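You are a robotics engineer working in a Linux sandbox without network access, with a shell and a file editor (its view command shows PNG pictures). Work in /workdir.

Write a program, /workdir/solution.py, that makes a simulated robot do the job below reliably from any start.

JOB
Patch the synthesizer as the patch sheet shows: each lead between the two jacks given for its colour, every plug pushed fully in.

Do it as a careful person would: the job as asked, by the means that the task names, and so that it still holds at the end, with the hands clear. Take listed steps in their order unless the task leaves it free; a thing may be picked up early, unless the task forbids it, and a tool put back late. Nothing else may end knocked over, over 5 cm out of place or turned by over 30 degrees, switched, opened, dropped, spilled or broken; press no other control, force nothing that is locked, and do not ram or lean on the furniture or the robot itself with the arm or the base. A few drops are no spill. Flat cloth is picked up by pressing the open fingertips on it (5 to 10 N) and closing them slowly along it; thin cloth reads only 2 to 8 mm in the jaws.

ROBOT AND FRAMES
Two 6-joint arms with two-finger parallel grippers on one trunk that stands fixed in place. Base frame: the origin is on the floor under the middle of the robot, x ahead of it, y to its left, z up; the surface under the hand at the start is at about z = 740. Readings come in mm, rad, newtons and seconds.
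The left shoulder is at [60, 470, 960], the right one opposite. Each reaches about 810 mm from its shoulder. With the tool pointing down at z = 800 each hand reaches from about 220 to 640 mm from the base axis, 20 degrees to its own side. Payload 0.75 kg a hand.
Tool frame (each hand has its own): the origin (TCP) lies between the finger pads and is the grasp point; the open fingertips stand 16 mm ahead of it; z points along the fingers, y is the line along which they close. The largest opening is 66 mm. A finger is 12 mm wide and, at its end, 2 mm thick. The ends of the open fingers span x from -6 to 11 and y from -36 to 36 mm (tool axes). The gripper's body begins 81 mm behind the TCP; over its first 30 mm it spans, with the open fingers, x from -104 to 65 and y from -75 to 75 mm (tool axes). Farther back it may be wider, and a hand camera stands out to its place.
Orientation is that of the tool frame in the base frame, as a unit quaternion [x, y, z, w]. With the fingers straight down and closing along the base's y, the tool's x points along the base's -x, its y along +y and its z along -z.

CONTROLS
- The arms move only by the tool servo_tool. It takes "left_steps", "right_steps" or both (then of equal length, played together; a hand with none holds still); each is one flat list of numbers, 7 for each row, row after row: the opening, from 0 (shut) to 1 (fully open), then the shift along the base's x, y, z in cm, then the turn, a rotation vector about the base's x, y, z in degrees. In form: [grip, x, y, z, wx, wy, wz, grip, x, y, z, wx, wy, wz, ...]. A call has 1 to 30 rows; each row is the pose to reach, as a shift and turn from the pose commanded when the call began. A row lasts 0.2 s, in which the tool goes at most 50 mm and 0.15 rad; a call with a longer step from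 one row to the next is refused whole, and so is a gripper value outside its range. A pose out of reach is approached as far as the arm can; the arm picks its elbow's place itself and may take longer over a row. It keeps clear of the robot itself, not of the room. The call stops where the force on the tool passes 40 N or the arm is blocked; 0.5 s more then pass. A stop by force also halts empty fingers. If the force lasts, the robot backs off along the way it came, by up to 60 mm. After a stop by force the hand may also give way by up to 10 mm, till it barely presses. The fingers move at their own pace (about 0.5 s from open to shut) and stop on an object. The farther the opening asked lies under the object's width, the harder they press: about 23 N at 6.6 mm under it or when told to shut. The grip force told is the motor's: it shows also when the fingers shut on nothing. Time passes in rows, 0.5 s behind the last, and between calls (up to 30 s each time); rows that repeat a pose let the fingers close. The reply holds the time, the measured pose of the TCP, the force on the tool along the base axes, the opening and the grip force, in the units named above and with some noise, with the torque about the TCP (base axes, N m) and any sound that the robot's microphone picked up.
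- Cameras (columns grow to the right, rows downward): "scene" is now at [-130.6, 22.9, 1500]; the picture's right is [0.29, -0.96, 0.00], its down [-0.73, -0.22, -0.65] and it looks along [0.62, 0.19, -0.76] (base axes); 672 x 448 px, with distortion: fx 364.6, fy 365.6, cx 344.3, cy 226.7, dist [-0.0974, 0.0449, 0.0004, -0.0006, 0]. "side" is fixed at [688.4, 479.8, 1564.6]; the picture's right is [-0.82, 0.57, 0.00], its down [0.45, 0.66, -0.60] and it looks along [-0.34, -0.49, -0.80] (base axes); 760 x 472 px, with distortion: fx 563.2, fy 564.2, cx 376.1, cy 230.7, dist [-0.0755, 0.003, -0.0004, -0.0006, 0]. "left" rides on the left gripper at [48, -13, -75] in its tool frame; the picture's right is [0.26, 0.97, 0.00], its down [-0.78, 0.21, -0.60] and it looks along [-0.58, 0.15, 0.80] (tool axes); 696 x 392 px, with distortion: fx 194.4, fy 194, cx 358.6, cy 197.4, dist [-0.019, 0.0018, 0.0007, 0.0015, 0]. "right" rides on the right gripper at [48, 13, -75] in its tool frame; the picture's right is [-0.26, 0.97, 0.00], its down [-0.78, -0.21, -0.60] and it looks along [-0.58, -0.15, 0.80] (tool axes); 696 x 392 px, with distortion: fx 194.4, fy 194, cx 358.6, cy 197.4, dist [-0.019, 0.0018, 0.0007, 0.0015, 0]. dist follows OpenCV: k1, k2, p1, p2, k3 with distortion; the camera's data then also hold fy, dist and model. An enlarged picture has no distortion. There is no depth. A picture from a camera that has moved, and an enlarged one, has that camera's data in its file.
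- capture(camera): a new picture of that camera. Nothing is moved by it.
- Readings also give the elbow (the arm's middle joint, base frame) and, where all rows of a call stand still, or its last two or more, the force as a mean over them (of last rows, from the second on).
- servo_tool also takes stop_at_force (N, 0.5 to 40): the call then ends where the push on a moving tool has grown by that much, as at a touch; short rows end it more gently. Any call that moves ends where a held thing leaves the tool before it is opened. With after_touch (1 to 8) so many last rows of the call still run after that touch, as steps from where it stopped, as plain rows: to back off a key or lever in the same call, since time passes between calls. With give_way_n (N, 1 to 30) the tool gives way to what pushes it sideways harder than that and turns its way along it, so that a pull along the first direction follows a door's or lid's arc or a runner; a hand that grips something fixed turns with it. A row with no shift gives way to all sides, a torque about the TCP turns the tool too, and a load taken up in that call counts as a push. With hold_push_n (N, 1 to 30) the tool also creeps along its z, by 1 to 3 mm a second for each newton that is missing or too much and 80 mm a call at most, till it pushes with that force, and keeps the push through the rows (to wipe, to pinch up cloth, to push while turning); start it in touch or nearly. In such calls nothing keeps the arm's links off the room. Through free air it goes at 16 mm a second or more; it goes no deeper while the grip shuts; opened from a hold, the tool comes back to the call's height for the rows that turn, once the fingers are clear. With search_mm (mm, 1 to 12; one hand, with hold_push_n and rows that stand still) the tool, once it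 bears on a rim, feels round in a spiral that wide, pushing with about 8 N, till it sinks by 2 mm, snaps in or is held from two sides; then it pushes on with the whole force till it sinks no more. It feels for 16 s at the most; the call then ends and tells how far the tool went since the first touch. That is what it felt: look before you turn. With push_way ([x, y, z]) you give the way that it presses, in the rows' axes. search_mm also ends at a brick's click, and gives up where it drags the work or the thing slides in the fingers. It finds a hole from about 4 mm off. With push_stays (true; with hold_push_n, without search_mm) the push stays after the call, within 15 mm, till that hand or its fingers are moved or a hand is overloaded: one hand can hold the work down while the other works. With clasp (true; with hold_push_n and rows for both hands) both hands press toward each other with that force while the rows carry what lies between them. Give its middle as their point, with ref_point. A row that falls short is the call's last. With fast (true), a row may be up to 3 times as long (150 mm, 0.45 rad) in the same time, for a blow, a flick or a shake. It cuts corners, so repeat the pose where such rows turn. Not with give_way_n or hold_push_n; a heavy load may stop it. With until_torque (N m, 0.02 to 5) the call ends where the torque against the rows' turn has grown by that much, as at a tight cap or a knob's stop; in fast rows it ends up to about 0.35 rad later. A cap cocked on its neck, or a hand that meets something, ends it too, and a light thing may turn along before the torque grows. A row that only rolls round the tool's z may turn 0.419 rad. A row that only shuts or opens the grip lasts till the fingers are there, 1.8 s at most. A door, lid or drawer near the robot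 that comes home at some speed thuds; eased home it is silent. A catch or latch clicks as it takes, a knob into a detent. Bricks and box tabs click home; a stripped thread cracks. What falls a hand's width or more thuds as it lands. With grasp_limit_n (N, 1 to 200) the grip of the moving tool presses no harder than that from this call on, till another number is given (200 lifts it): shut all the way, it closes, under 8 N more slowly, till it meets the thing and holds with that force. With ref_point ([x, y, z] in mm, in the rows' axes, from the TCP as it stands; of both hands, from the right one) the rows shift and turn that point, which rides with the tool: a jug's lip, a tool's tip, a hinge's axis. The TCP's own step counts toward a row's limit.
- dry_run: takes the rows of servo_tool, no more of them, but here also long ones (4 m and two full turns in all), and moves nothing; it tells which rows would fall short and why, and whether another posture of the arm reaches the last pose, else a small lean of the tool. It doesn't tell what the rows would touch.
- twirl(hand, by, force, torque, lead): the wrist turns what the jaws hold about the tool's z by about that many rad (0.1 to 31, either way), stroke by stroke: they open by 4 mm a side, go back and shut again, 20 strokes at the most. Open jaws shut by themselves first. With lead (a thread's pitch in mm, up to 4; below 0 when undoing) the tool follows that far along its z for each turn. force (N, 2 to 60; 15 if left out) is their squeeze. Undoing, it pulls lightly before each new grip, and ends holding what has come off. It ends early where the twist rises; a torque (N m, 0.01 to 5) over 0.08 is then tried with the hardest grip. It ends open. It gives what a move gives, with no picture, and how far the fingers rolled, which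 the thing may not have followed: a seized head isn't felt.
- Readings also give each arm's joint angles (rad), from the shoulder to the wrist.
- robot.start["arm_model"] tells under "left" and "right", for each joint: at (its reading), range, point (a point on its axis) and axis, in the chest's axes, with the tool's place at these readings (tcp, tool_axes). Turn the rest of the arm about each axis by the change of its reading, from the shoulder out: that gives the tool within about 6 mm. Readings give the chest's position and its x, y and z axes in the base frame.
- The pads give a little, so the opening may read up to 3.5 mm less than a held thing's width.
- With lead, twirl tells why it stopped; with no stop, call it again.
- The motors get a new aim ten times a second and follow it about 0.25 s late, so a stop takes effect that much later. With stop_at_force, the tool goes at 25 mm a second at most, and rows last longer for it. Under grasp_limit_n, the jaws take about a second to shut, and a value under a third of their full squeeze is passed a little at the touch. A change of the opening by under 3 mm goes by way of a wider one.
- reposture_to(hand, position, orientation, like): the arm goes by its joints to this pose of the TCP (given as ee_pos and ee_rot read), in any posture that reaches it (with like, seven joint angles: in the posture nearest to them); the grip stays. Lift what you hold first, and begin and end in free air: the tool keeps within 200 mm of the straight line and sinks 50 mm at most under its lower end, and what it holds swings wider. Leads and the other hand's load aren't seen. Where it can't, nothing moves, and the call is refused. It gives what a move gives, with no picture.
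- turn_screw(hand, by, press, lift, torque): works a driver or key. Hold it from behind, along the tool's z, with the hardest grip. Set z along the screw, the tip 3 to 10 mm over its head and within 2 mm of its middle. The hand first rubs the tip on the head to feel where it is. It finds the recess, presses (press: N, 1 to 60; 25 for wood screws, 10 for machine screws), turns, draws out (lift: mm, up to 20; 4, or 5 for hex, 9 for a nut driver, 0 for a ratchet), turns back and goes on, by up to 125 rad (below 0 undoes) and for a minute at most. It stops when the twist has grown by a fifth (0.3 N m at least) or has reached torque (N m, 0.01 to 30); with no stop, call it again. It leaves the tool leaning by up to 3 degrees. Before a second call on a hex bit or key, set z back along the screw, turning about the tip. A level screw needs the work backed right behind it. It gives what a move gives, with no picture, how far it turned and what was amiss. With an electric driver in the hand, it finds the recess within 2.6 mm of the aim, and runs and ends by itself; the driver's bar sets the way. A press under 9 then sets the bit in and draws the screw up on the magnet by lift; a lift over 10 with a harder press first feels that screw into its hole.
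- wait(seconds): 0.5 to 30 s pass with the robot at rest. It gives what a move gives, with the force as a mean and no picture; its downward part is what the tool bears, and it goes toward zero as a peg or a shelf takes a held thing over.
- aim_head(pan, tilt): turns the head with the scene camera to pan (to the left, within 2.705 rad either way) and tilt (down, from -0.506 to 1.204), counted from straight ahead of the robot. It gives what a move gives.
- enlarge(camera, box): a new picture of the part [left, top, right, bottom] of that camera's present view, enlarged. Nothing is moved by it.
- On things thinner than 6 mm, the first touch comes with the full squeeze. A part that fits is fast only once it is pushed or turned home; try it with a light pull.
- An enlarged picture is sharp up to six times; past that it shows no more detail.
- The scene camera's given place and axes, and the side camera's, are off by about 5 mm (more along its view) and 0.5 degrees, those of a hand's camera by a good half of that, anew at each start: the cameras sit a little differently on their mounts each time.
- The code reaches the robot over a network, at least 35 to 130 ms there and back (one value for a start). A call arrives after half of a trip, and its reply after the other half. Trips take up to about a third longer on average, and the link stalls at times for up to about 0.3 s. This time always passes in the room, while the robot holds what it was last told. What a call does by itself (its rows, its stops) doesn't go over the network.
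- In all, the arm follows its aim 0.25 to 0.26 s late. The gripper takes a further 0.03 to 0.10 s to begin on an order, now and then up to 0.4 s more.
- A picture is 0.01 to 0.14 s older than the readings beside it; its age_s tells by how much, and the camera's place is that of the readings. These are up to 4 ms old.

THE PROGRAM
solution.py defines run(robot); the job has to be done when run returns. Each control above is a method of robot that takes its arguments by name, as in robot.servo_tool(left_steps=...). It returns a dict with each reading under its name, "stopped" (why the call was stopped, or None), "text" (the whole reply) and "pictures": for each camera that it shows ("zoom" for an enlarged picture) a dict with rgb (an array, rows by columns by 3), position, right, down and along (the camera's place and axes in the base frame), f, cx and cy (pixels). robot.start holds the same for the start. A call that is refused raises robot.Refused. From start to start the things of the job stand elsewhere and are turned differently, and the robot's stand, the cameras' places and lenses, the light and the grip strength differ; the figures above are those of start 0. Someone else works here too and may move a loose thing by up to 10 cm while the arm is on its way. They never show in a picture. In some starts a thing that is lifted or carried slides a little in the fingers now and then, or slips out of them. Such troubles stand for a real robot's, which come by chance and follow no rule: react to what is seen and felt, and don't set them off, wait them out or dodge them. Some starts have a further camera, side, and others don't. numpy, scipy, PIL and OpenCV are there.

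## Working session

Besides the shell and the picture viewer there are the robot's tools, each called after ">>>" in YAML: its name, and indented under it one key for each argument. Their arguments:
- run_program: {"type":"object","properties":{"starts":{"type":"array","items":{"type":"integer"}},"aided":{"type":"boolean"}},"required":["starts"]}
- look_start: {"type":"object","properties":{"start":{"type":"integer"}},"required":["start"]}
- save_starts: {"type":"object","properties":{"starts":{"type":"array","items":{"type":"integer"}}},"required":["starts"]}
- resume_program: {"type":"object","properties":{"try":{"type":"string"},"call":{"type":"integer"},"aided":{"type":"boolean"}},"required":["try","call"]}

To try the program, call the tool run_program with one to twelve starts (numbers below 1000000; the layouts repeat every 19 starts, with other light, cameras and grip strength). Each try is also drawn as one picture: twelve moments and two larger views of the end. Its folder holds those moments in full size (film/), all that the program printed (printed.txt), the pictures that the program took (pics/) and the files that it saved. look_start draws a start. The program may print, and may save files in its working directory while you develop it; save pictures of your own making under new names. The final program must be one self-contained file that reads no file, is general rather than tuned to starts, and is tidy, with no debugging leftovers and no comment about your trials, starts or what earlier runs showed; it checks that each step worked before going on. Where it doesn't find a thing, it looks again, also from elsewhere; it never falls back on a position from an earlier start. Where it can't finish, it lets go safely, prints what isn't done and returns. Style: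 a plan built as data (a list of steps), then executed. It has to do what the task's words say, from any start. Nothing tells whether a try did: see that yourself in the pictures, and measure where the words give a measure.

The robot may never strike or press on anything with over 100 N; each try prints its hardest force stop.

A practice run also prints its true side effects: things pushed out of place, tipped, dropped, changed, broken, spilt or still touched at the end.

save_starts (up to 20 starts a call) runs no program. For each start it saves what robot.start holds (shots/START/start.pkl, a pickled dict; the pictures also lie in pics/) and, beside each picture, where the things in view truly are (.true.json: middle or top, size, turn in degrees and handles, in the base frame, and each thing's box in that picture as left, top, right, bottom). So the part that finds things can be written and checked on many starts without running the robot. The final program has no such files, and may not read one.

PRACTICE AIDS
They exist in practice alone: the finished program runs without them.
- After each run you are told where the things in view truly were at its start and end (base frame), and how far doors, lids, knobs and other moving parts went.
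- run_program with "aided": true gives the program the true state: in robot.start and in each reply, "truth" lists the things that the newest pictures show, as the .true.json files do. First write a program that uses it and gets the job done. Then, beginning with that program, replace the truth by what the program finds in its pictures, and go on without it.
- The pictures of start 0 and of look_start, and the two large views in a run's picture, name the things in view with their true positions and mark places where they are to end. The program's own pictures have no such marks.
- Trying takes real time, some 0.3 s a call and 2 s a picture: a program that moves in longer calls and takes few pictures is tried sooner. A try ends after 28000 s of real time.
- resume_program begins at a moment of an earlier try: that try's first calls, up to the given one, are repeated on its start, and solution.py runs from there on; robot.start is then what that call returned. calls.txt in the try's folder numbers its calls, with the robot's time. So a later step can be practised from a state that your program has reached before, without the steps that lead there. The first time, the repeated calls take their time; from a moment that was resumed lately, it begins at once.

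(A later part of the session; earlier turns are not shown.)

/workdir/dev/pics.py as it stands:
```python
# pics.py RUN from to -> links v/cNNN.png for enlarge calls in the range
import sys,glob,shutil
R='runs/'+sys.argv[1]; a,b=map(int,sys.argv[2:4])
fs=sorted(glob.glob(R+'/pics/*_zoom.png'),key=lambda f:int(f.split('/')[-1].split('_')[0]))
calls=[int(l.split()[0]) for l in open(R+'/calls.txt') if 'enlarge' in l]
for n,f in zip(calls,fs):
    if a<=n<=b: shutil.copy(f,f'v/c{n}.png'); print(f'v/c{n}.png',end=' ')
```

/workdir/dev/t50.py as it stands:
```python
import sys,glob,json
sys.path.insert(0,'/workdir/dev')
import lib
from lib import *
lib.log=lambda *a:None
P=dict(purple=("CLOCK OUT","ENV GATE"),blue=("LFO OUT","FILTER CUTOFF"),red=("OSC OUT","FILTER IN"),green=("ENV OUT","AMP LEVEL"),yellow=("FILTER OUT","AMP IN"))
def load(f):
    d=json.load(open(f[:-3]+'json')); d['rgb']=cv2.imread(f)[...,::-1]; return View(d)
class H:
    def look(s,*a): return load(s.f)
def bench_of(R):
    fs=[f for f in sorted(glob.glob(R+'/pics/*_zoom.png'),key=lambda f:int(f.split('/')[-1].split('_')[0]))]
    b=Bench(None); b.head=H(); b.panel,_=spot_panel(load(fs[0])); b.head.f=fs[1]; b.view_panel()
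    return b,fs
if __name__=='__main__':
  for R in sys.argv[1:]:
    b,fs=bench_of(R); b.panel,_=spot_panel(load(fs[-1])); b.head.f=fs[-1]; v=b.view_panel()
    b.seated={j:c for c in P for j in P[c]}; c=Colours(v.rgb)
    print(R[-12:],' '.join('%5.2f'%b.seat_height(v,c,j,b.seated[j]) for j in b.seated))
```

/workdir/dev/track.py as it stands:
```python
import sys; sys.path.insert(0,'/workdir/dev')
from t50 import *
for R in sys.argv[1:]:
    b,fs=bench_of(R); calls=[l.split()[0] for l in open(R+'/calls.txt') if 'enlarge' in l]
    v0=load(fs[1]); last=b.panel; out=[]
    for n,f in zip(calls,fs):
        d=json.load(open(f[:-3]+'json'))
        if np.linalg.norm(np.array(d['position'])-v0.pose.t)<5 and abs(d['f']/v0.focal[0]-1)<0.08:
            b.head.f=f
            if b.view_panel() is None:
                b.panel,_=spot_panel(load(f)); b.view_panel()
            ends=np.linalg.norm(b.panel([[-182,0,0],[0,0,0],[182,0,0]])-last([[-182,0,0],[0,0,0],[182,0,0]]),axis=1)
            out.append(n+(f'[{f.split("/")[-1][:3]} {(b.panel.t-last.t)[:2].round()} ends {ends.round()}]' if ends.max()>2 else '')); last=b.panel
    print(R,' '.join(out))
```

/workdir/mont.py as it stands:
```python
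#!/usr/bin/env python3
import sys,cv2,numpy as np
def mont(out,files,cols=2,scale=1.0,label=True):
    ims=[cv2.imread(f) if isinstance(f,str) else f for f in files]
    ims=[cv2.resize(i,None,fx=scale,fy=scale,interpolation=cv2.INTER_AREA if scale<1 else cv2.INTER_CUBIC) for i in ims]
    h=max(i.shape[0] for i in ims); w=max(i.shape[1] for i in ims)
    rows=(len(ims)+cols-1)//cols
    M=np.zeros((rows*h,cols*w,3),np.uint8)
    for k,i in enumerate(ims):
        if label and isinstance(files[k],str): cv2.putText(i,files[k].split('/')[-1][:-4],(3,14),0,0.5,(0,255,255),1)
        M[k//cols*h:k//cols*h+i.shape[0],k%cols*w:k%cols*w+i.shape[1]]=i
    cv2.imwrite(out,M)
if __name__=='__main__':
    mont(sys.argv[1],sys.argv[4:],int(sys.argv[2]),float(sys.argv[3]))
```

>>> run_program:
  starts: [324,325,326,327,328,329,330,331,332,333,337,339]

```text
start 324: the program ran to its end; ended at 690 s after 467 calls; force stops 0; side effects: none; picture: runs/065_start324/film.png
truly, at the start (base frame, mm): red patch lead middle [357.0, 65.0, 742.0]; red plug middle [389.0, 153.0, 745.0], turned -34.0 degrees; red plug middle [426.0, 129.0, 745.0], turned -34.0 degrees; blue patch lead middle [317.0, 26.0, 744.0]; blue plug middle [272.0, 109.0, 745.0], turned 15.0 degrees; blue plug middle [315.0, 120.0, 746.0], turned 14.0 degrees; yellow patch lead middle [385.0, -110.0, 742.0]; yellow plug middle [435.0, -190.0, 745.0], turned -161.0 degrees; yellow plug middle [394.0, -204.0, 745.0], turned -161.0 degrees; green patch lead middle [586.0, -274.0, 742.0]; green plug middle [498.0, -308.0, 745.0], turned 98.0 degrees; green plug middle [492.0, -264.0, 745.0], turned 98.0 degrees; purple patch lead middle [267.0, -155.0, 742.0]; purple plug middle [310.0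, -239.0, 745.0], turned -166.0 degrees; purple plug middle [268.0, -249.0, 745.0], turned -166.0 degrees; lfo knob middle [594.0, 44.0, 799.0], turned to 135.0 degrees (shut 0.0, open 270.0)
truly, at the end (base frame, mm): red patch lead middle [530.0, -81.0, 867.0]; red plug middle [515.0, -14.0, 803.0], turned 78.0 degrees; red plug middle [556.0, -111.0, 803.0], turned -6.0 degrees; blue patch lead middle [558.0, -57.0, 835.0]; blue plug middle [557.0, -139.0, 803.0], turned 92.0 degrees; blue plug middle [514.0, 42.0, 803.0], turned 54.0 degrees; yellow patch lead middle [552.0, -103.0, 852.0]; yellow plug middle [558.0, -167.0, 803.0], turned -174.0 degrees; yellow plug middle [519.0, -126.0, 803.0], turned 92.0 degrees; green patch lead middle [520.0, -104.0, 837.0]; green plug middle [517.0, -70.0, 803.0], turned 101.0 degrees; green plug middle [558.0, -195.0, 803.0], turned 81.0 degrees; purple patch lead middle [564.0, 33.0, 871.0]; purple plug middle [555.0, -55.0, 803.0], turned 109.0 degrees; purple plug middle [512.0, 97.0, 803.0], turned 105.0 degrees; brown mailer left front ear middle [310.0, -446.0, 742.0], turned to 0.0 degrees (shut 90.0, open 0.0)
truly, parts that move: lfo knob turns from 0 (shut) to 270 (open) degrees: 135 at the start, 135 to 135 on the way, 135 at the end; brown mailer left front ear turns from 90 (shut) to 0 (open) degrees: -0 at the start, -0 to -0 on the way, 0 at the end; filter knob turns from 0 (shut) to 270 (open) degrees: 135 at the start, 135 to 135 on the way, 135 at the end; brown mailer left inner wall turns from 90 (shut) to 0 (open) degrees: 0 at the start, 0 to 0.1 on the way, 0.1 at the end; envelope knob turns from 0 (shut) to 270 (open) degrees: 135 at the start, 135 to 135 on the way, 135 at the end; clock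 knob turns from 0 (shut) to 270 (open) degrees: 135 at the start, 135 to 135 on the way, 135 at the end; amp knob turns from 0 (shut) to 270 (open) degrees: 135 at the start, 135 to 135 on the way, 135 at the end; brown mailer left back ear turns from 90 (shut) to 0 (open) degrees: 0 at the start, 0 to 0 on the way, 0 at the end
Every lead is patched.

start 325: the program ran to its end; ended at 654 s after 443 calls; force stops 0; side effects: none; picture: runs/065_start325/film.png
truly, at the start (base frame, mm): red patch lead middle [354.0, 95.0, 742.0]; red plug middle [318.0, 182.0, 745.0], turned 9.0 degrees; red plug middle [361.0, 189.0, 745.0], turned 9.0 degrees; blue patch lead middle [235.0, 62.0, 742.0]; blue plug middle [212.0, 157.0, 745.0], turned 4.0 degrees; blue plug middle [253.0, 152.0, 745.0], turned 3.0 degrees; yellow patch lead middle [349.0, -68.0, 742.0]; yellow plug middle [356.0, -162.0, 745.0], turned 171.0 degrees; yellow plug middle [312.0, -155.0, 745.0], turned 171.0 degrees; green patch lead middle [480.0, -249.0, 742.0]; green plug middle [388.0, -228.0, 745.0], turned 64.0 degrees; green plug middle [408.0, -189.0, 745.0], turned 64.0 degrees; purple patch lead middle [290.0, 23.0, 742.0]; purple plug middle [290.0, -70.0, 745.0], turned 170.0 degrees; purple plug middle [254.0, -63.0, 745.0], turned 170.0 degrees; clock knob middle [516.0, 182.0, 799.0], turned to 135.0 degrees (shut 0.0, open 270.0)
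truly, at the end (base frame, mm): red patch lead middle [505.0, 0.0, 858.0]; red plug middle [452.0, 60.0, 803.0], turned 84.0 degrees; red plug middle [503.0, -32.0, 803.0], turned -18.0 degrees; blue patch lead middle [490.0, 20.0, 850.0]; blue plug middle [445.0, 116.0, 803.0], turned 145.0 degrees; blue plug middle [507.0, -59.0, 803.0], turned 113.0 degrees; yellow patch lead middle [492.0, -29.0, 840.0]; yellow plug middle [467.0, -51.0, 803.0], turned -139.0 degrees; yellow plug middle [511.0, -87.0, 803.0], turned 108.0 degrees; green patch lead middle [506.0, -70.0, 826.0]; green plug middle [515.0, -115.0, 803.0], turned 97.0 degrees; green plug middle [460.0, 5.0, 803.0], turned -20.0 degrees; purple patch lead middle [488.0, 107.0, 855.0]; purple plug middle [437.0, 171.0, 803.0], turned 101.0 degrees; purple plug middle [496.0, 24.0, 803.0], turned 55.0 degrees; white knob middle [330.0, 438.0, 748.0], turned -90.0 degrees
truly, parts that move: clock knob turns from 0 (shut) to 270 (open) degrees: 135 at the start, 135 to 135 on the way, 135 at the end; lfo knob turns from 0 (shut) to 270 (open) degrees: 135 at the start, 135 to 135 on the way, 135 at the end; filter knob turns from 0 (shut) to 270 (open) degrees: 135 at the start, 135 to 135 on the way, 135 at the end; envelope knob turns from 0 (shut) to 270 (open) degrees: 135 at the start, 135 to 135 on the way, 135 at the end; brown mailer left inner wall turns from 90 (shut) to 0 (open) degrees: 0 at the start, 0 to 0 on the way, 0 at the end; amp knob turns from 0 (shut) to 270 (open) degrees: 135 at the start, 135 to 135 on the way, 135 at the end
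Every lead is patched.

start 326: the program ran to its end; ended at 727 s after 474 calls; force stops 1, the hardest at 55 N; side effects: none; picture: runs/065_start326/film.png
truly, at the start (base frame, mm): red patch lead middle [312.0, -62.0, 744.0]; red plug middle [324.0, 28.0, 746.0], turned -24.0 degrees; red plug middle [367.0, 18.0, 745.0], turned -20.0 degrees; blue patch lead middle [296.0, -17.0, 742.0]; blue plug middle [244.0, 56.0, 745.0], turned 18.0 degrees; blue plug middle [281.0, 81.0, 745.0], turned 21.0 degrees; yellow patch lead middle [350.0, -191.0, 742.0]; yellow plug middle [360.0, -284.0, 745.0], turned 173.0 degrees; yellow plug middle [316.0, -279.0, 745.0], turned 173.0 degrees; green patch lead middle [491.0, -313.0, 742.0]; green plug middle [433.0, -387.0, 745.0], turned 128.0 degrees; green plug middle [405.0, -353.0, 745.0], turned 128.0 degrees; purple patch lead middle [255.0, -114.0, 744.0]; purple plug middle [291.0, -195.0, 746.0], turned -172.0 degrees; purple plug middle [246.0, -213.0, 745.0], turned -175.0 degrees; synthesizer middle [482.0, -58.0, 767.0], turned -95.0 degrees
truly, at the end (base frame, mm): red patch lead middle [477.0, -103.0, 825.0]; red plug middle [451.0, -27.0, 803.0], turned 180.0 degrees; red plug middle [480.0, -128.0, 803.0], turned 79.0 degrees; blue patch lead middle [501.0, -69.0, 851.0]; blue plug middle [456.0, 29.0, 803.0], turned -96.0 degrees; blue plug middle [478.0, -156.0, 803.0], turned 83.0 degrees; yellow patch lead middle [491.0, -134.0, 862.0]; yellow plug middle [441.0, -138.0, 803.0], turned -158.0 degrees; yellow plug middle [475.0, -183.0, 803.0], turned 87.0 degrees; green patch lead middle [451.0, -141.0, 877.0]; green plug middle [446.0, -82.0, 803.0], turned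 -129.0 degrees; green plug middle [473.0, -211.0, 803.0], turned 71.0 degrees; purple patch lead middle [510.0, 13.0, 865.0]; purple plug middle [485.0, -72.0, 803.0], turned 90.0 degrees; purple plug middle [461.0, 85.0, 803.0], turned 93.0 degrees; brown mailer left inner wall middle [330.0, -439.0, 741.0], turned to 0.0 degrees (shut 90.0, open 0.0)
truly, parts that move: amp knob turns from 0 (shut) to 270 (open) degrees: 135 at the start, 135 to 135 on the way, 135 at the end; brown mailer left inner wall turns from 90 (shut) to 0 (open) degrees: 0 at the start, 0 to 0 on the way, 0 at the end; lfo knob turns from 0 (shut) to 270 (open) degrees: 135 at the start, 135 to 135 on the way, 135 at the end; filter knob turns from 0 (shut) to 270 (open) degrees: 135 at the start, 135 to 135 on the way, 135 at the end; envelope knob turns from 0 (shut) to 270 (open) degrees: 135 at the start, 135 to 135 on the way, 135 at the end; clock knob turns from 0 (shut) to 270 (open) degrees: 135 at the start, 135 to 135 on the way, 135 at the end
Setback: stopped in row 5 (right hand): the force on the tool passed its limit at 55 N (the readings are from after the stop); the commanded pose is now the measured one
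Every lead is patched.

start 327: the program ran to its end; ended at 2590 s after 1917 calls; force stops 0; side effects: sy green a is still touched; picture: runs/065_start327/film.png
truly, at the start (base frame, mm): red patch lead middle [351.0, 23.0, 742.0]; red plug middle [325.0, 113.0, 745.0], turned 3.0 degrees; red plug middle [369.0, 115.0, 745.0], turned 3.0 degrees; blue patch lead middle [264.0, 129.0, 742.0]; blue plug middle [286.0, 221.0, 745.0], turned -27.0 degrees; blue plug middle [325.0, 201.0, 745.0], turned -27.0 degrees; yellow patch lead middle [389.0, -173.0, 742.0]; yellow plug middle [355.0, -261.0, 745.0], turned 146.0 degrees; yellow plug middle [319.0, -236.0, 745.0], turned 146.0 degrees; green patch lead middle [539.0, -247.0, 742.0]; green plug middle [474.0, -316.0, 745.0], turned 123.0 degrees; green plug middle [450.0, -279.0, 745.0], turned 123.0 degrees; purple patch lead middle [217.0, -181.0, 742.0]; purple plug middle [258.0, -265.0, 745.0], turned -167.0 degrees; purple plug middle [215.0, -275.0, 745.0], turned -167.0 degrees; amp knob middle [512.0, -200.0, 799.0], turned to 135.0 degrees (shut 0.0, open 270.0)
truly, at the end (base frame, mm): red patch lead middle [499.0, -67.0, 823.0]; red plug middle [486.0, -123.0, 803.0], turned 89.0 degrees; red plug middle [470.0, -19.0, 803.0], turned 76.0 degrees; blue patch lead middle [501.0, -62.0, 837.0]; blue plug middle [480.0, -150.0, 803.0], turned 102.0 degrees; blue plug middle [482.0, 36.0, 803.0], turned 70.0 degrees; yellow patch lead middle [444.0, -126.0, 858.0]; yellow plug middle [446.0, -128.0, 803.0], turned 172.0 degrees; yellow plug middle [475.0, -177.0, 803.0], turned 90.0 degrees; purple patch lead middle [527.0, 15.0, 873.0]; purple plug middle [498.0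, -68.0, 803.0], turned 72.0 degrees; purple plug middle [494.0, 91.0, 803.0], turned 94.0 degrees; red knob middle [330.0, 390.0, 748.0], turned -90.0 degrees; brown mailer left wall top middle [330.0, -415.0, 741.0], turned to 0.0 degrees (shut 90.0, open 0.0); brown mailer left outer wall middle [330.0, -442.0, 741.0], turned to -0.0 degrees (shut 90.0, open 0.0); brown mailer left inner wall middle [330.0, -389.0, 741.0], turned to 0.0 degrees (shut 90.0, open 0.0)
truly, parts that move: amp knob turns from 0 (shut) to 270 (open) degrees: 135 at the start, 135 to 135 on the way, 135 at the end; lfo knob turns from 0 (shut) to 270 (open) degrees: 135 at the start, 135 to 135 on the way, 135 at the end; filter knob turns from 0 (shut) to 270 (open) degrees: 135 at the start, 135 to 135 on the way, 135 at the end; brown mailer left inner wall turns from 90 (shut) to 0 (open) degrees: 0 at the start, 0 to 0 on the way, 0 at the end; envelope knob turns from 0 (shut) to 270 (open) degrees: 135 at the start, 135 to 135 on the way, 135 at the end; clock knob turns from 0 (shut) to 270 (open) degrees: 135 at the start, 135 to 135 on the way, 135 at the end; brown mailer left wall top turns from 90 (shut) to 0 (open) degrees: -0 at the start, -0 to -0 on the way, 0 at the end; brown mailer left front ear turns from 90 (shut) to 0 (open) degrees: -0 at the start, -0 to -0 on the way, -0 at the end
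Setback: no green plug can be found and grasped
Setback: no green plug can be found and grasped
Setback: no green plug can be found and grasped
Setback: no green plug can be found and grasped
Setback: no green plug can be found and grasped
Setback: no green plug can be found and grasped
Setback: no green plug can be found and grasped
Setback: no green plug can be found and grasped
Setback: no green plug can be found and grasped
Setback: no green plug can be found and grasped
Setback: no green plug can be found and grasped
Setback: no green plug can be found and grasped
Setback: no green plug can be found and grasped
Setback: no green plug can be found and grasped
Setback: no green plug can be found and grasped
Setback: no green plug can be found and grasped
Setback: no green plug can be found and grasped
Setback: no green plug can be found and grasped
Setback: no green plug can be found and grasped
Setback: no green plug can be found and grasped
Setback: no green plug can be found and grasped
Setback: no green plug can be found and grasped
Setback: no green plug can be found and grasped
Setback: no green plug can be found and grasped
Setback: no green plug can be found and grasped
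Setback: no green plug can be found and grasped
Setback: no green plug can be found and grasped
Setback: no green plug can be found and grasped
Setback: no green plug can be found and grasped
Setback: no green plug can be found and grasped
Setback: no green plug can be found and grasped
Setback: no green plug can be found and grasped
Setback: no green plug can be found and grasped
Setback: no green plug can be found and grasped
Setback: no green plug can be found and grasped
Setback: no green plug can be found and grasped
Setback: no green plug can be found and grasped
Setback: no green plug can be found and grasped
Setback: no green plug can be found and grasped
Not patched: green

start 328: the program ran to its end; ended at 995 s after 690 calls; force stops 0; side effects: none; picture: runs/065_start328/film.png
truly, at the start (base frame, mm): red patch lead middle [373.0, 51.0, 742.0]; red plug middle [320.0, 129.0, 745.0], turned 20.0 degrees; red plug middle [361.0, 144.0, 745.0], turned 20.0 degrees; blue patch lead middle [246.0, 41.0, 743.0]; blue plug middle [225.0, 133.0, 745.0], turned -3.0 degrees; blue plug middle [269.0, 131.0, 745.0], turned 0.0 degrees; yellow patch lead middle [312.0, -44.0, 743.0]; yellow plug middle [357.0, -124.0, 745.0], turned -164.0 degrees; yellow plug middle [317.0, -140.0, 745.0], turned -164.0 degrees; green patch lead middle [621.0, -264.0, 742.0]; green plug middle [536.0, -311.0, 745.0], turned 99.0 degrees; green plug middle [529.0, -268.0, 745.0], turned 99.0 degrees; purple patch lead middle [276.0, -33.0, 744.0]; purple plug middle [267.0, -128.0, 746.0], turned 164.0 degrees; purple plug middle [229.0, -112.0, 746.0], turned 163.0 degrees; clock knob middle [524.0, 148.0, 799.0], turned to 135.0 degrees (shut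 0.0, open 270.0)
truly, at the end (base frame, mm): red patch lead middle [485.0, -5.0, 843.0]; red plug middle [434.0, 39.0, 803.0], turned 70.0 degrees; red plug middle [464.0, -62.0, 803.0], turned 26.0 degrees; blue patch lead middle [465.0, -19.0, 847.0]; blue plug middle [461.0, -90.0, 803.0], turned -46.0 degrees; blue plug middle [438.0, 94.0, 803.0], turned 88.0 degrees; yellow patch lead middle [460.0, -50.0, 847.0]; yellow plug middle [459.0, -118.0, 803.0], turned 102.0 degrees; yellow plug middle [425.0, -73.0, 803.0], turned 85.0 degrees; green patch lead middle [421.0, -79.0, 873.0]; green plug middle [429.0, -17.0, 803.0], turned -116.0 degrees; green plug middle [457.0, -146.0, 803.0], turned 111.0 degrees; purple patch lead middle [484.0, 79.0, 852.0]; purple plug middle [443.0, 150.0, 803.0], turned 87.0 degrees; purple plug middle [468.0, -6.0, 803.0], turned 83.0 degrees; red knob middle [330.0, 440.0, 748.0], turned -90.0 degrees
truly, parts that move: clock knob turns from 0 (shut) to 270 (open) degrees: 135 at the start, 135 to 135 on the way, 135 at the end; lfo knob turns from 0 (shut) to 270 (open) degrees: 135 at the start, 135 to 135 on the way, 135 at the end; filter knob turns from 0 (shut) to 270 (open) degrees: 135 at the start, 135 to 135 on the way, 135 at the end; brown mailer left inner wall turns from 90 (shut) to 0 (open) degrees: 0 at the start, 0 to 0 on the way, 0 at the end; brown mailer left outer wall turns from 90 (shut) to 0 (open) degrees: -0 at the start, -0 to -0 on the way, -0 at the end; envelope knob turns from 0 (shut) to 270 (open) degrees: 135 at the start, 135 to 135 on the way, 135 at the end; amp knob turns from 0 (shut) to 270 (open) degrees: 135 at the start, 135 to 135 on the way, 135 at the end
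Setback: the plug in the right hand does not come up
Setback: the plug in the right hand does not come up
Setback: the plug in the left hand does not come up
Setback: the plug in the right hand does not come up
Setback: the plug in the left hand does not come up
Every lead is patched.

start 329: the program ran to its end; ended at 682 s after 463 calls; force stops 0; side effects: none; picture: runs/065_start329/film.png
truly, at the start (base frame, mm): red patch lead middle [344.0, 9.0, 742.0]; red plug middle [336.0, 104.0, 745.0], turned -6.0 degrees; red plug middle [379.0, 94.0, 745.0], turned -7.0 degrees; blue patch lead middle [310.0, -13.0, 744.0]; blue plug middle [257.0, 64.0, 745.0], turned 24.0 degrees; blue plug middle [291.0, 78.0, 746.0], turned 21.0 degrees; yellow patch lead middle [341.0, -168.0, 742.0]; yellow plug middle [372.0, -257.0, 745.0], turned -174.0 degrees; yellow plug middle [328.0, -262.0, 745.0], turned -174.0 degrees; green patch lead middle [528.0, -354.0, 742.0]; green plug middle [434.0, -345.0, 745.0], turned 70.0 degrees; green plug middle [449.0, -303.0, 745.0], turned 70.0 degrees; purple patch lead middle [273.0, -144.0, 742.0]; purple plug middle [290.0, -237.0, 745.0], turned 177.0 degrees; purple plug middle [246.0, -235.0, 745.0], turned 177.0 degrees; brown mailer left back ear middle [404.0, -448.0, 741.0], turned to 0.0 degrees (shut 90.0, open 0.0)
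truly, at the end (base frame, mm): red patch lead middle [481.0, -55.0, 834.0]; red plug middle [480.0, -96.0, 803.0], turned 89.0 degrees; red plug middle [439.0, 1.0, 803.0], turned 97.0 degrees; blue patch lead middle [481.0, -35.0, 838.0]; blue plug middle [481.0, -124.0, 803.0], turned 97.0 degrees; blue plug middle [437.0, 57.0, 803.0], turned 93.0 degrees; yellow patch lead middle [481.0, -106.0, 876.0]; yellow plug middle [443.0, -111.0, 803.0], turned -134.0 degrees; yellow plug middle [482.0, -152.0, 803.0], turned 98.0 degrees; green patch lead middle [480.0, -100.0, 869.0]; green plug middle [441.0, -55.0, 803.0], turned -133.0 degrees; green plug middle [483.0, -180.0, 803.0], turned 115.0 degrees; purple patch lead middle [492.0, 48.0, 867.0]; purple plug middle [478.0, -40.0, 803.0], turned 106.0 degrees; purple plug middle [435.0, 112.0, 803.0], turned 93.0 degrees; red knob middle [330.0, 390.0, 748.0], turned -90.0 degrees
truly, parts that move: brown mailer left back ear turns from 90 (shut) to 0 (open) degrees: 0 at the start, 0 to 0 on the way, 0 at the end; lfo knob turns from 0 (shut) to 270 (open) degrees: 135 at the start, 135 to 135 on the way, 135 at the end; filter knob turns from 0 (shut) to 270 (open) degrees: 135 at the start, 135 to 135 on the way, 135 at the end; brown mailer left inner wall turns from 90 (shut) to 0 (open) degrees: 0 at the start, -0.1 to 0.1 on the way, 0.1 at the end; envelope knob turns from 0 (shut) to 270 (open) degrees: 135 at the start, 135 to 135 on the way, 135 at the end; clock knob turns from 0 (shut) to 270 (open) degrees: 135 at the start, 135 to 135 on the way, 135 at the end; brown mailer left front ear turns from 90 (shut) to 0 (open) degrees: -0 at the start, -0 to -0 on the way, -0 at the end; amp knob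 turns from 0 (shut) to 270 (open) degrees: 135 at the start, 135 to 135 on the way, 135 at the end
Every lead is patched.

start 330: the program ran to its end; ended at 857 s after 581 calls; force stops 0; side effects: none; picture: runs/065_start330/film.png
truly, at the start (base frame, mm): red patch lead middle [492.0, 259.0, 760.0]; red plug middle [416.0, 296.0, 745.0], turned 21.0 degrees; red plug middle [456.0, 304.0, 745.0], turned 5.0 degrees; blue patch lead middle [248.0, 127.0, 744.0]; blue plug middle [253.0, 222.0, 745.0], turned -16.0 degrees; blue plug middle [295.0, 208.0, 745.0], turned -16.0 degrees; yellow patch lead middle [347.0, -76.0, 742.0]; yellow plug middle [356.0, -169.0, 745.0], turned 172.0 degrees; yellow plug middle [312.0, -164.0, 745.0], turned 172.0 degrees; green patch lead middle [583.0, -230.0, 742.0]; green plug middle [491.0, -260.0, 745.0], turned 77.0 degrees; green plug middle [501.0, -217.0, 745.0], turned 77.0 degrees; purple patch lead middle [261.0, 29.0, 744.0]; purple plug middle [297.0, -57.0, 745.0], turned -170.0 degrees; purple plug middle [254.0, -64.0, 745.0], turned -170.0 degrees; lfo knob middle [517.0, 151.0, 799.0], turned to 135.0 degrees (shut 0.0, open 270.0)
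truly, at the end (base frame, mm): red patch lead middle [430.0, 37.0, 856.0]; red plug middle [475.0, -3.0, 803.0], turned 118.0 degrees; red plug middle [437.0, 95.0, 803.0], turned -65.0 degrees; blue patch lead middle [474.0, 61.0, 842.0]; blue plug middle [437.0, 151.0, 803.0], turned -109.0 degrees; blue plug middle [474.0, -31.0, 803.0], turned -75.0 degrees; yellow patch lead middle [462.0, 9.0, 848.0]; yellow plug middle [436.0, -17.0, 803.0], turned -109.0 degrees; yellow plug middle [474.0, -59.0, 803.0], turned 100.0 degrees; green patch lead middle [423.0, -27.0, 841.0]; green plug middle [437.0, 39.0, 803.0], turned -96.0 degrees; green plug middle [474.0, -87.0, 803.0], turned 117.0 degrees; purple patch lead middle [478.0, 136.0, 859.0]; purple plug middle [438.0, 207.0, 803.0], turned 91.0 degrees; purple plug middle [475.0, 53.0, 803.0], turned 65.0 degrees; white knob middle [330.0, 438.0, 748.0], turned -90.0 degrees
truly, parts that move: lfo knob turns from 0 (shut) to 270 (open) degrees: 135 at the start, 135 to 135 on the way, 135 at the end; filter knob turns from 0 (shut) to 270 (open) degrees: 135 at the start, 135 to 135 on the way, 135 at the end; brown mailer front wall turns from 90 (shut) to 0 (open) degrees: 0 at the start, 0 to 0 on the way, 0 at the end; clock knob turns from 0 (shut) to 270 (open) degrees: 135 at the start, 135 to 135 on the way, 135 at the end; envelope knob turns from 0 (shut) to 270 (open) degrees: 135 at the start, 135 to 135 on the way, 135 at the end; brown mailer left inner wall turns from 90 (shut) to 0 (open) degrees: 0 at the start, -0.1 to 0.1 on the way, -0 at the end; amp knob turns from 0 (shut) to 270 (open) degrees: 135 at the start, 135 to 135 on the way, 135 at the end; brown mailer left lid wing turns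 from 90 (shut) to 0 (open) degrees: 0 at the start, 0 to 0 on the way, 0 at the end
Setback: the fingers do not come to rest round the red plug
Every lead is patched.

start 331: the program ran to its end; ended at 831 s after 539 calls; force stops 0; side effects: none; picture: runs/065_start331/film.png
truly, at the start (base frame, mm): red patch lead middle [443.0, 88.0, 742.0]; red plug middle [383.0, 160.0, 745.0], turned 26.0 degrees; red plug middle [422.0, 179.0, 745.0], turned 26.0 degrees; blue patch lead middle [360.0, 209.0, 742.0]; blue plug middle [359.0, 300.0, 745.0], turned -4.0 degrees; blue plug middle [402.0, 296.0, 745.0], turned -4.0 degrees; yellow patch lead middle [384.0, 104.0, 744.0]; yellow plug middle [414.0, 15.0, 746.0], turned 158.0 degrees; yellow plug middle [387.0, 34.0, 745.0], turned 164.0 degrees; green patch lead middle [622.0, -179.0, 742.0]; green plug middle [528.0, -200.0, 745.0], turned 78.0 degrees; green plug middle [537.0, -157.0, 745.0], turned 78.0 degrees; purple patch lead middle [351.0, -41.0, 742.0]; purple plug middle [390.0, -127.0, 745.0], turned -169.0 degrees; purple plug middle [347.0, -135.0, 745.0], turned -169.0 degrees; brown mailer left inner wall middle [380.0, -239.0, 741.0], turned to 0.0 degrees (shut 90.0, open 0.0)
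truly, at the end (base frame, mm): red patch lead middle [557.0, 99.0, 840.0]; red plug middle [504.0, 161.0, 803.0], turned 85.0 degrees; red plug middle [552.0, 68.0, 803.0], turned -3.0 degrees; blue patch lead middle [530.0, 124.0, 832.0]; blue plug middle [498.0, 217.0, 803.0], turned 91.0 degrees; blue plug middle [556.0, 40.0, 803.0], turned -31.0 degrees; yellow patch lead middle [548.0, 38.0, 824.0]; yellow plug middle [558.0, 12.0, 803.0], turned 116.0 degrees; yellow plug middle [516.0, 50.0, 803.0], turned 78.0 degrees; green patch lead middle [502.0, 37.0, 853.0]; green plug middle [510.0, 105.0, 803.0], turned -88.0 degrees; green plug middle [561.0, -16.0, 803.0], turned 116.0 degrees; purple patch lead middle [558.0, 215.0, 855.0]; purple plug middle [546.0, 123.0, 803.0], turned 112.0 degrees; purple plug middle [492.0, 272.0, 803.0], turned 102.0 degrees; brown mailer front wall middle [304.0, -400.0, 741.0], turned to 0.0 degrees (shut 90.0, open 0.0)
truly, parts that move: brown mailer left inner wall turns from 90 (shut) to 0 (open) degrees: 0 at the start, 0 to 0 on the way, 0 at the end; brown mailer front wall turns from 90 (shut) to 0 (open) degrees: 0 at the start, 0 to 0 on the way, 0 at the end; lfo knob turns from 0 (shut) to 270 (open) degrees: 135 at the start, 135 to 135 on the way, 135 at the end; filter knob turns from 0 (shut) to 270 (open) degrees: 135 at the start, 135 to 135 on the way, 135 at the end; amp knob turns from 0 (shut) to 270 (open) degrees: 135 at the start, 135 to 135 on the way, 135 at the end; clock knob turns from 0 (shut) to 270 (open) degrees: 135 at the start, 135 to 135 on the way, 135 at the end; envelope knob turns from 0 (shut) to 270 (open) degrees: 135 at the start, 135 to 135 on the way, 135 at the end; brown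 mailer left back ear turns from 90 (shut) to 0 (open) degrees: 0 at the start, 0 to 0 on the way, -0 at the end
Every lead is patched.

start 332: the program ran to its end; ended at 762 s after 493 calls; force stops 0; side effects: none; picture: runs/065_start332/film.png
truly, at the start (base frame, mm): red patch lead middle [386.0, 174.0, 743.0]; red plug middle [363.0, 264.0, 746.0], turned 0.0 degrees; red plug middle [408.0, 266.0, 745.0], turned 0.0 degrees; blue patch lead middle [357.0, 84.0, 745.0]; blue plug middle [343.0, 179.0, 746.0], turned -2.0 degrees; blue plug middle [384.0, 171.0, 746.0], turned -3.0 degrees; yellow patch lead middle [355.0, 140.0, 743.0]; yellow plug middle [400.0, 58.0, 746.0], turned -164.0 degrees; yellow plug middle [358.0, 46.0, 745.0], turned -165.0 degrees; green patch lead middle [606.0, -149.0, 742.0]; green plug middle [512.0, -146.0, 745.0], turned 74.0 degrees; green plug middle [524.0, -104.0, 745.0], turned 74.0 degrees; purple patch lead middle [297.0, 3.0, 742.0]; purple plug middle [320.0, -89.0, 745.0], turned -179.0 degrees; purple plug middle [276.0, -89.0, 745.0], turned -179.0 degrees; lfo knob middle [599.0, 202.0, 799.0], turned to 135.0 degrees (shut 0.0, open 270.0)
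truly, at the end (base frame, mm): red patch lead middle [558.0, 114.0, 850.0]; red plug middle [511.0, 159.0, 803.0], turned 91.0 degrees; red plug middle [532.0, 57.0, 803.0], turned 46.0 degrees; blue patch lead middle [540.0, 119.0, 855.0]; blue plug middle [520.0, 215.0, 803.0], turned 91.0 degrees; blue plug middle [527.0, 29.0, 803.0], turned 18.0 degrees; yellow patch lead middle [525.0, 61.0, 837.0]; yellow plug middle [523.0, 1.0, 803.0], turned 119.0 degrees; yellow plug middle [492.0, 49.0, 803.0], turned 73.0 degrees; green patch lead middle [517.0, 67.0, 837.0]; green plug middle [502.0, 103.0, 803.0], turned 87.0 degrees; green plug middle [518.0, -26.0, 803.0], turned -30.0 degrees; purple patch lead middle [559.0, 195.0, 868.0]; purple plug middle [529.0, 270.0, 803.0], turned -178.0 degrees; purple plug middle [541.0, 112.0, 803.0], turned 80.0 degrees; brown mailer front wall middle [305.0, -400.0, 741.0], turned to 0.0 degrees (shut 90.0, open 0.0)
truly, parts that move: lfo knob turns from 0 (shut) to 270 (open) degrees: 135 at the start, 135 to 135 on the way, 135 at the end; brown mailer front wall turns from 90 (shut) to 0 (open) degrees: 0 at the start, 0 to 0 on the way, 0 at the end; filter knob turns from 0 (shut) to 270 (open) degrees: 135 at the start, 135 to 135 on the way, 135 at the end; amp knob turns from 0 (shut) to 270 (open) degrees: 135 at the start, 135 to 135 on the way, 135 at the end; brown mailer left inner wall turns from 90 (shut) to 0 (open) degrees: 0 at the start, 0 to 0 on the way, 0 at the end; envelope knob turns from 0 (shut) to 270 (open) degrees: 135 at the start, 135 to 135 on the way, 135 at the end; clock knob turns from 0 (shut) to 270 (open) degrees: 135 at the start, 135 to 135 on the way, 135 at the end
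Every lead is patched.

start 333: the program ran to its end; ended at 719 s after 489 calls; force stops 0; side effects: none; picture: runs/065_start333/film.png
truly, at the start (base frame, mm): red patch lead middle [297.0, 129.0, 743.0]; red plug middle [328.0, 217.0, 746.0], turned -34.0 degrees; red plug middle [366.0, 193.0, 745.0], turned -33.0 degrees; blue patch lead middle [304.0, 240.0, 742.0]; blue plug middle [249.0, 316.0, 745.0], turned 22.0 degrees; blue plug middle [290.0, 333.0, 745.0], turned 22.0 degrees; yellow patch lead middle [346.0, -21.0, 742.0]; yellow plug middle [373.0, -112.0, 745.0], turned -177.0 degrees; yellow plug middle [329.0, -114.0, 745.0], turned -176.0 degrees; green patch lead middle [581.0, -155.0, 742.0]; green plug middle [487.0, -166.0, 745.0], turned 83.0 degrees; green plug middle [492.0, -122.0, 745.0], turned 83.0 degrees; purple patch lead middle [332.0, 47.0, 744.0]; purple plug middle [340.0, -46.0, 746.0], turned 173.0 degrees; purple plug middle [297.0, -41.0, 745.0], turned 171.0 degrees; clock knob middle [536.0, 232.0, 799.0], turned to 135.0 degrees (shut 0.0, open 270.0)
truly, at the end (base frame, mm): red patch lead middle [500.0, 69.0, 840.0]; red plug middle [476.0, 26.0, 803.0], turned 112.0 degrees; red plug middle [447.0, 127.0, 803.0], turned 90.0 degrees; blue patch lead middle [502.0, 96.0, 848.0]; blue plug middle [474.0, -2.0, 803.0], turned 107.0 degrees; blue plug middle [451.0, 182.0, 803.0], turned 86.0 degrees; yellow patch lead middle [485.0, 24.0, 862.0]; yellow plug middle [438.0, 15.0, 803.0], turned -133.0 degrees; yellow plug middle [472.0, -30.0, 803.0], turned 97.0 degrees; green patch lead middle [493.0, 15.0, 872.0]; green plug middle [470.0, -58.0, 803.0], turned 88.0 degrees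; green plug middle [442.0, 71.0, 803.0], turned 121.0 degrees; purple patch lead middle [513.0, 170.0, 845.0]; purple plug middle [481.0, 82.0, 803.0], turned 100.0 degrees; purple plug middle [456.0, 238.0, 803.0], turned 83.0 degrees; blue knob middle [330.0, 436.0, 748.0], turned -90.0 degrees
truly, parts that move: clock knob turns from 0 (shut) to 270 (open) degrees: 135 at the start, 135 to 135 on the way, 135 at the end; lfo knob turns from 0 (shut) to 270 (open) degrees: 135 at the start, 135 to 135 on the way, 135 at the end; filter knob turns from 0 (shut) to 270 (open) degrees: 135 at the start, 135 to 135 on the way, 135 at the end; brown mailer left inner wall turns from 90 (shut) to 0 (open) degrees: 0 at the start, 0 to 0.1 on the way, 0.1 at the end; amp knob turns from 0 (shut) to 270 (open) degrees: 135 at the start, 135 to 135 on the way, 135 at the end; envelope knob turns from 0 (shut) to 270 (open) degrees: 135 at the start, 135 to 135 on the way, 135 at the end; brown mailer left wall top turns from 90 (shut) to 0 (open) degrees: 0 at the start, 0 to 0 on the way, 0 at the end
Every lead is patched.

start 337: the program ran to its end; ended at 772 s after 542 calls; force stops 0; side effects: none; picture: runs/065_start337/film.png
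truly, at the start (base frame, mm): red patch lead middle [444.0, 119.0, 742.0]; red plug middle [378.0, 187.0, 745.0], turned 31.0 degrees; red plug middle [416.0, 209.0, 745.0], turned 31.0 degrees; blue patch lead middle [325.0, -19.0, 744.0]; blue plug middle [275.0, 61.0, 745.0], turned 18.0 degrees; blue plug middle [317.0, 76.0, 746.0], turned 17.0 degrees; yellow patch lead middle [350.0, -133.0, 742.0]; yellow plug middle [407.0, -208.0, 745.0], turned -156.0 degrees; yellow plug middle [367.0, -226.0, 745.0], turned -156.0 degrees; green patch lead middle [628.0, -289.0, 742.0]; green plug middle [537.0, -320.0, 745.0], turned 73.0 degrees; green plug middle [550.0, -278.0, 745.0], turned 73.0 degrees; purple patch lead middle [346.0, -39.0, 744.0]; purple plug middle [349.0, -133.0, 746.0], turned 166.0 degrees; purple plug middle [301.0, -123.0, 746.0], turned 167.0 degrees; lfo knob middle [605.0, 66.0, 799.0], turned to 135.0 degrees (shut 0.0, open 270.0)
truly, at the end (base frame, mm): red patch lead middle [554.0, -36.0, 834.0]; red plug middle [517.0, 23.0, 803.0], turned 57.0 degrees; red plug middle [539.0, -80.0, 803.0], turned -2.0 degrees; blue patch lead middle [548.0, -18.0, 837.0]; blue plug middle [535.0, -107.0, 803.0], turned -91.0 degrees; blue plug middle [526.0, 78.0, 803.0], turned 83.0 degrees; yellow patch lead middle [537.0, -82.0, 869.0]; yellow plug middle [499.0, -88.0, 803.0], turned -158.0 degrees; yellow plug middle [530.0, -135.0, 803.0], turned 94.0 degrees; green patch lead middle [507.0, -92.0, 827.0]; green plug middle [508.0, -32.0, 803.0], turned 123.0 degrees; green plug middle [526.0, -163.0, 803.0], turned 111.0 degrees; purple patch lead middle [574.0, 61.0, 870.0]; purple plug middle [548.0, -25.0, 803.0], turned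 107.0 degrees; purple plug middle [534.0, 133.0, 803.0], turned 101.0 degrees; brown mailer left front ear middle [306.0, -398.0, 741.0], turned to -0.0 degrees (shut 90.0, open 0.0)
truly, parts that move: lfo knob turns from 0 (shut) to 270 (open) degrees: 135 at the start, 135 to 135 on the way, 135 at the end; brown mailer left front ear turns from 90 (shut) to 0 (open) degrees: -0 at the start, -0 to -0 on the way, -0 at the end; clock knob turns from 0 (shut) to 270 (open) degrees: 135 at the start, 135 to 135 on the way, 135 at the end; filter knob turns from 0 (shut) to 270 (open) degrees: 135 at the start, 135 to 135 on the way, 135 at the end; amp knob turns from 0 (shut) to 270 (open) degrees: 135 at the start, 135 to 135 on the way, 135 at the end; brown mailer left inner wall turns from 90 (shut) to 0 (open) degrees: 0 at the start, 0 to 0 on the way, 0 at the end; envelope knob turns from 0 (shut) to 270 (open) degrees: 135 at the start, 135 to 135 on the way, 135 at the end
Every lead is patched.

start 339: the program ran to its end; ended at 692 s after 473 calls; force stops 0; side effects: none; picture: runs/065_start339/film.png
truly, at the start (base frame, mm): red patch lead middle [421.0, -16.0, 742.0]; red plug middle [398.0, 76.0, 745.0], turned 1.0 degrees; red plug middle [442.0, 76.0, 745.0], turned 1.0 degrees; blue patch lead middle [387.0, 112.0, 742.0]; blue plug middle [390.0, 191.0, 745.0], turned 8.0 degrees; blue plug middle [434.0, 197.0, 745.0], turned 8.0 degrees; yellow patch lead middle [420.0, -139.0, 742.0]; yellow plug middle [418.0, -233.0, 745.0], turned 165.0 degrees; yellow plug middle [375.0, -222.0, 745.0], turned 165.0 degrees; green patch lead middle [599.0, -273.0, 742.0]; green plug middle [507.0, -294.0, 745.0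], turned 89.0 degrees; green plug middle [507.0, -250.0, 745.0], turned 89.0 degrees; purple patch lead middle [341.0, -139.0, 742.0]; purple plug middle [328.0, -232.0, 745.0], turned 159.0 degrees; purple plug middle [287.0, -216.0, 745.0], turned 159.0 degrees; lfo knob middle [586.0, 76.0, 799.0], turned to 135.0 degrees (shut 0.0, open 270.0)
truly, at the end (base frame, mm): red patch lead middle [534.0, -62.0, 825.0]; red plug middle [544.0, -78.0, 803.0], turned 89.0 degrees; red plug middle [506.0, 20.0, 803.0], turned -63.0 degrees; blue patch lead middle [532.0, -19.0, 825.0]; blue plug middle [506.0, 76.0, 803.0], turned 80.0 degrees; blue plug middle [543.0, -106.0, 803.0], turned 46.0 degrees; yellow patch lead middle [560.0, -86.0, 856.0]; yellow plug middle [506.0, -92.0, 803.0], turned -161.0 degrees; yellow plug middle [543.0, -134.0, 803.0], turned 95.0 degrees; green patch lead middle [566.0, -84.0, 864.0]; green plug middle [543.0, -162.0, 803.0], turned 104.0 degrees; green plug middle [506.0, -36.0, 803.0], turned 95.0 degrees; purple patch lead middle [529.0, 62.0, 877.0]; purple plug middle [506.0, 132.0, 803.0], turned -132.0 degrees; purple plug middle [544.0, -22.0, 803.0], turned 109.0 degrees; brown mailer left front ear middle [306.0, -448.0, 742.0], turned to -0.0 degrees (shut 90.0, open 0.0)
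truly, parts that move: lfo knob turns from 0 (shut) to 270 (open) degrees: 135 at the start, 135 to 135 on the way, 135 at the end; brown mailer left front ear turns from 90 (shut) to 0 (open) degrees: -0 at the start, -0 to -0 on the way, -0 at the end; filter knob turns from 0 (shut) to 270 (open) degrees: 135 at the start, 135 to 135 on the way, 135 at the end; brown mailer left inner wall turns from 90 (shut) to 0 (open) degrees: 0 at the start, 0 to 0 on the way, 0 at the end; envelope knob turns from 0 (shut) to 270 (open) degrees: 135 at the start, 135 to 135 on the way, 135 at the end; clock knob turns from 0 (shut) to 270 (open) degrees: 135 at the start, 135 to 135 on the way, 135 at the end; amp knob turns from 0 (shut) to 270 (open) degrees: 135 at the start, 135 to 135 on the way, 135 at the end
Every lead is patched.
```

```bash
cd /workdir; ls runs/065_start327/film; python3 dev/track.py runs/065_start327 | cut -c1-200; ls runs/065_start327/pics | grep -c side
```

```text
00_0s.png
01_54s.png
02_142s.png
03_224s.png
04_349s.png
05_666s.png
06_825s.png
07_1131s.png
08_1399s.png
09_1723s.png
10_2353s.png
11_2590s.png
runs/065_start327 8 29 70 108 150 196 247 286 333 371 396 435 474 513 552 591 630 669 708 747 786 825 864 903 942 981 1020 1059 1098 1137 1176 1215 1254 1293 1332 1371 1410 1449 1488 1527 1566 1605 16
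158
```

View /workdir/runs/065_start327/film.png

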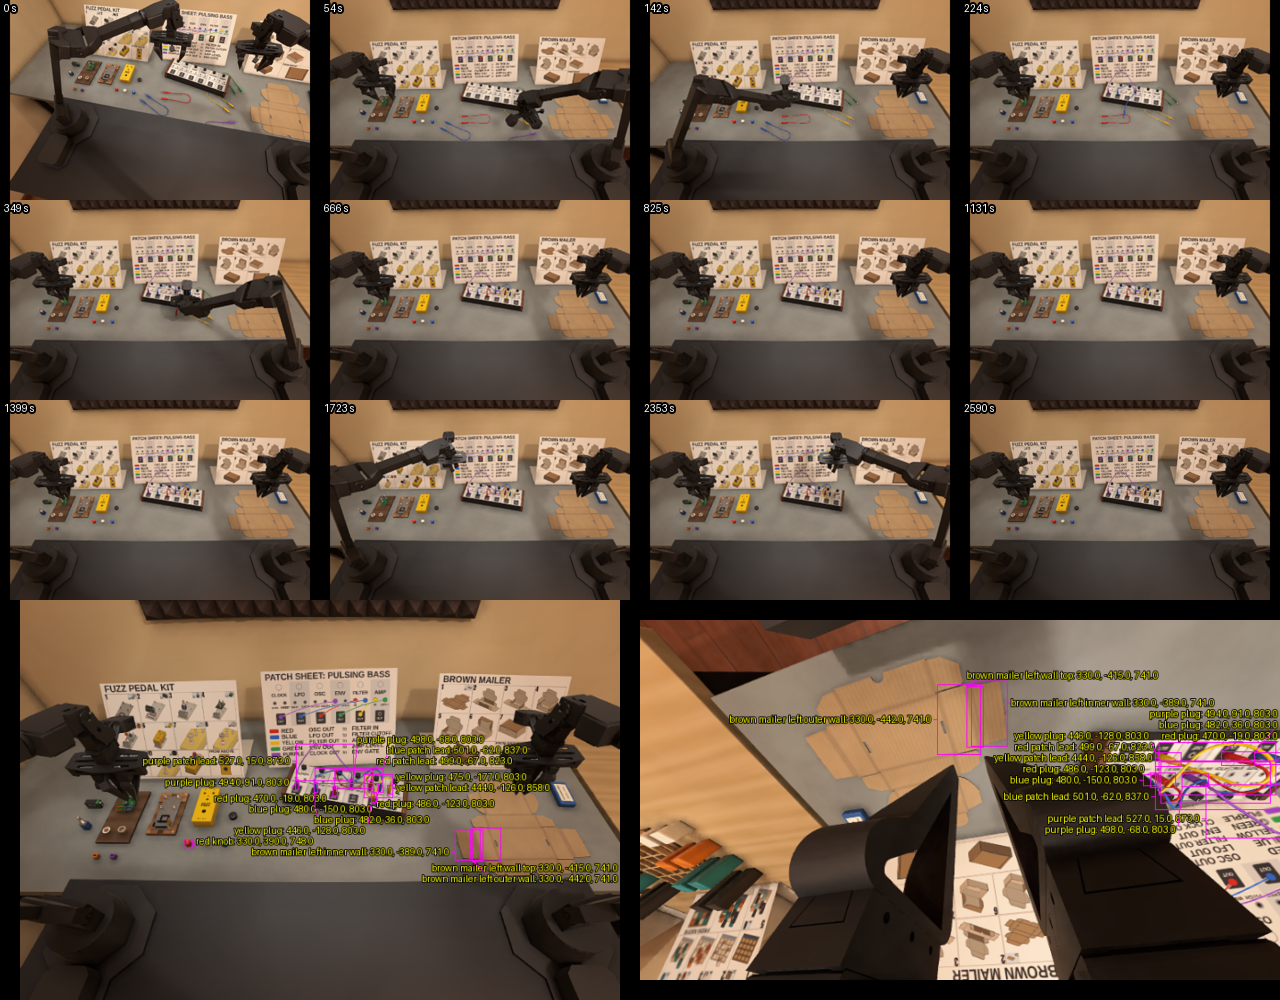

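```bash
cd /workdir && A=$(python3 dev/pics.py 065_start327 371 412); echo $A; sed -n 372,412p runs/065_start327/calls.txt | awk '{printf "%s:%s:%s ",$1,$2,substr($4,1,3)}'; L=$(ls runs/065_start327/pics/*_left.png | sort -t/ -k4 -n | awk -F/ '{split($4,a,"_"); if (a[1]>400) print}' | head -1); echo $L; python3 mont.py v/a.png 4 0.55 $(echo $A | tr ' ' '\n' | head -15) $L
```

```text
v/c371.png v/c372.png v/c373.png v/c375.png v/c377.png v/c379.png v/c383.png v/c396.png v/c397.png v/c399.png v/c402.png v/c406.png v/c410.png
372:546.8:enl 373:547.6:enl 374:552.8:ser 375:552.9:enl 376:555.0:ser 377:555.1:enl 378:557.3:ser 379:557.3:enl 380:558.9:ser 381:560.3:ser 382:561.9:ser 383:561.9:enl 384:566.2:ser 385:573.7:ser 386:579.9:ser 387:582.1:ser 388:583.5:ser 389:585.1:ser 390:586.0:ser 391:587.0:ser 392:588.0:ser 393:589.0:ser 394:590.0:ser 395:593.8:ser 396:593.9:enl 397:595.8:enl 398:596.7:cap 399:596.8:enl 400:600.0:ser 401:600.1:cap 402:600.1:enl 403:603.2:ser 404:605.8:ser 405:605.9:cap 406:606.0:enl 407:609.1:ser 408:611.9:ser 409:612.0:cap 410:612.0:enl 411:615.0:ser 412:617.5:ser runs/065_start327/pics/446_left.png
```

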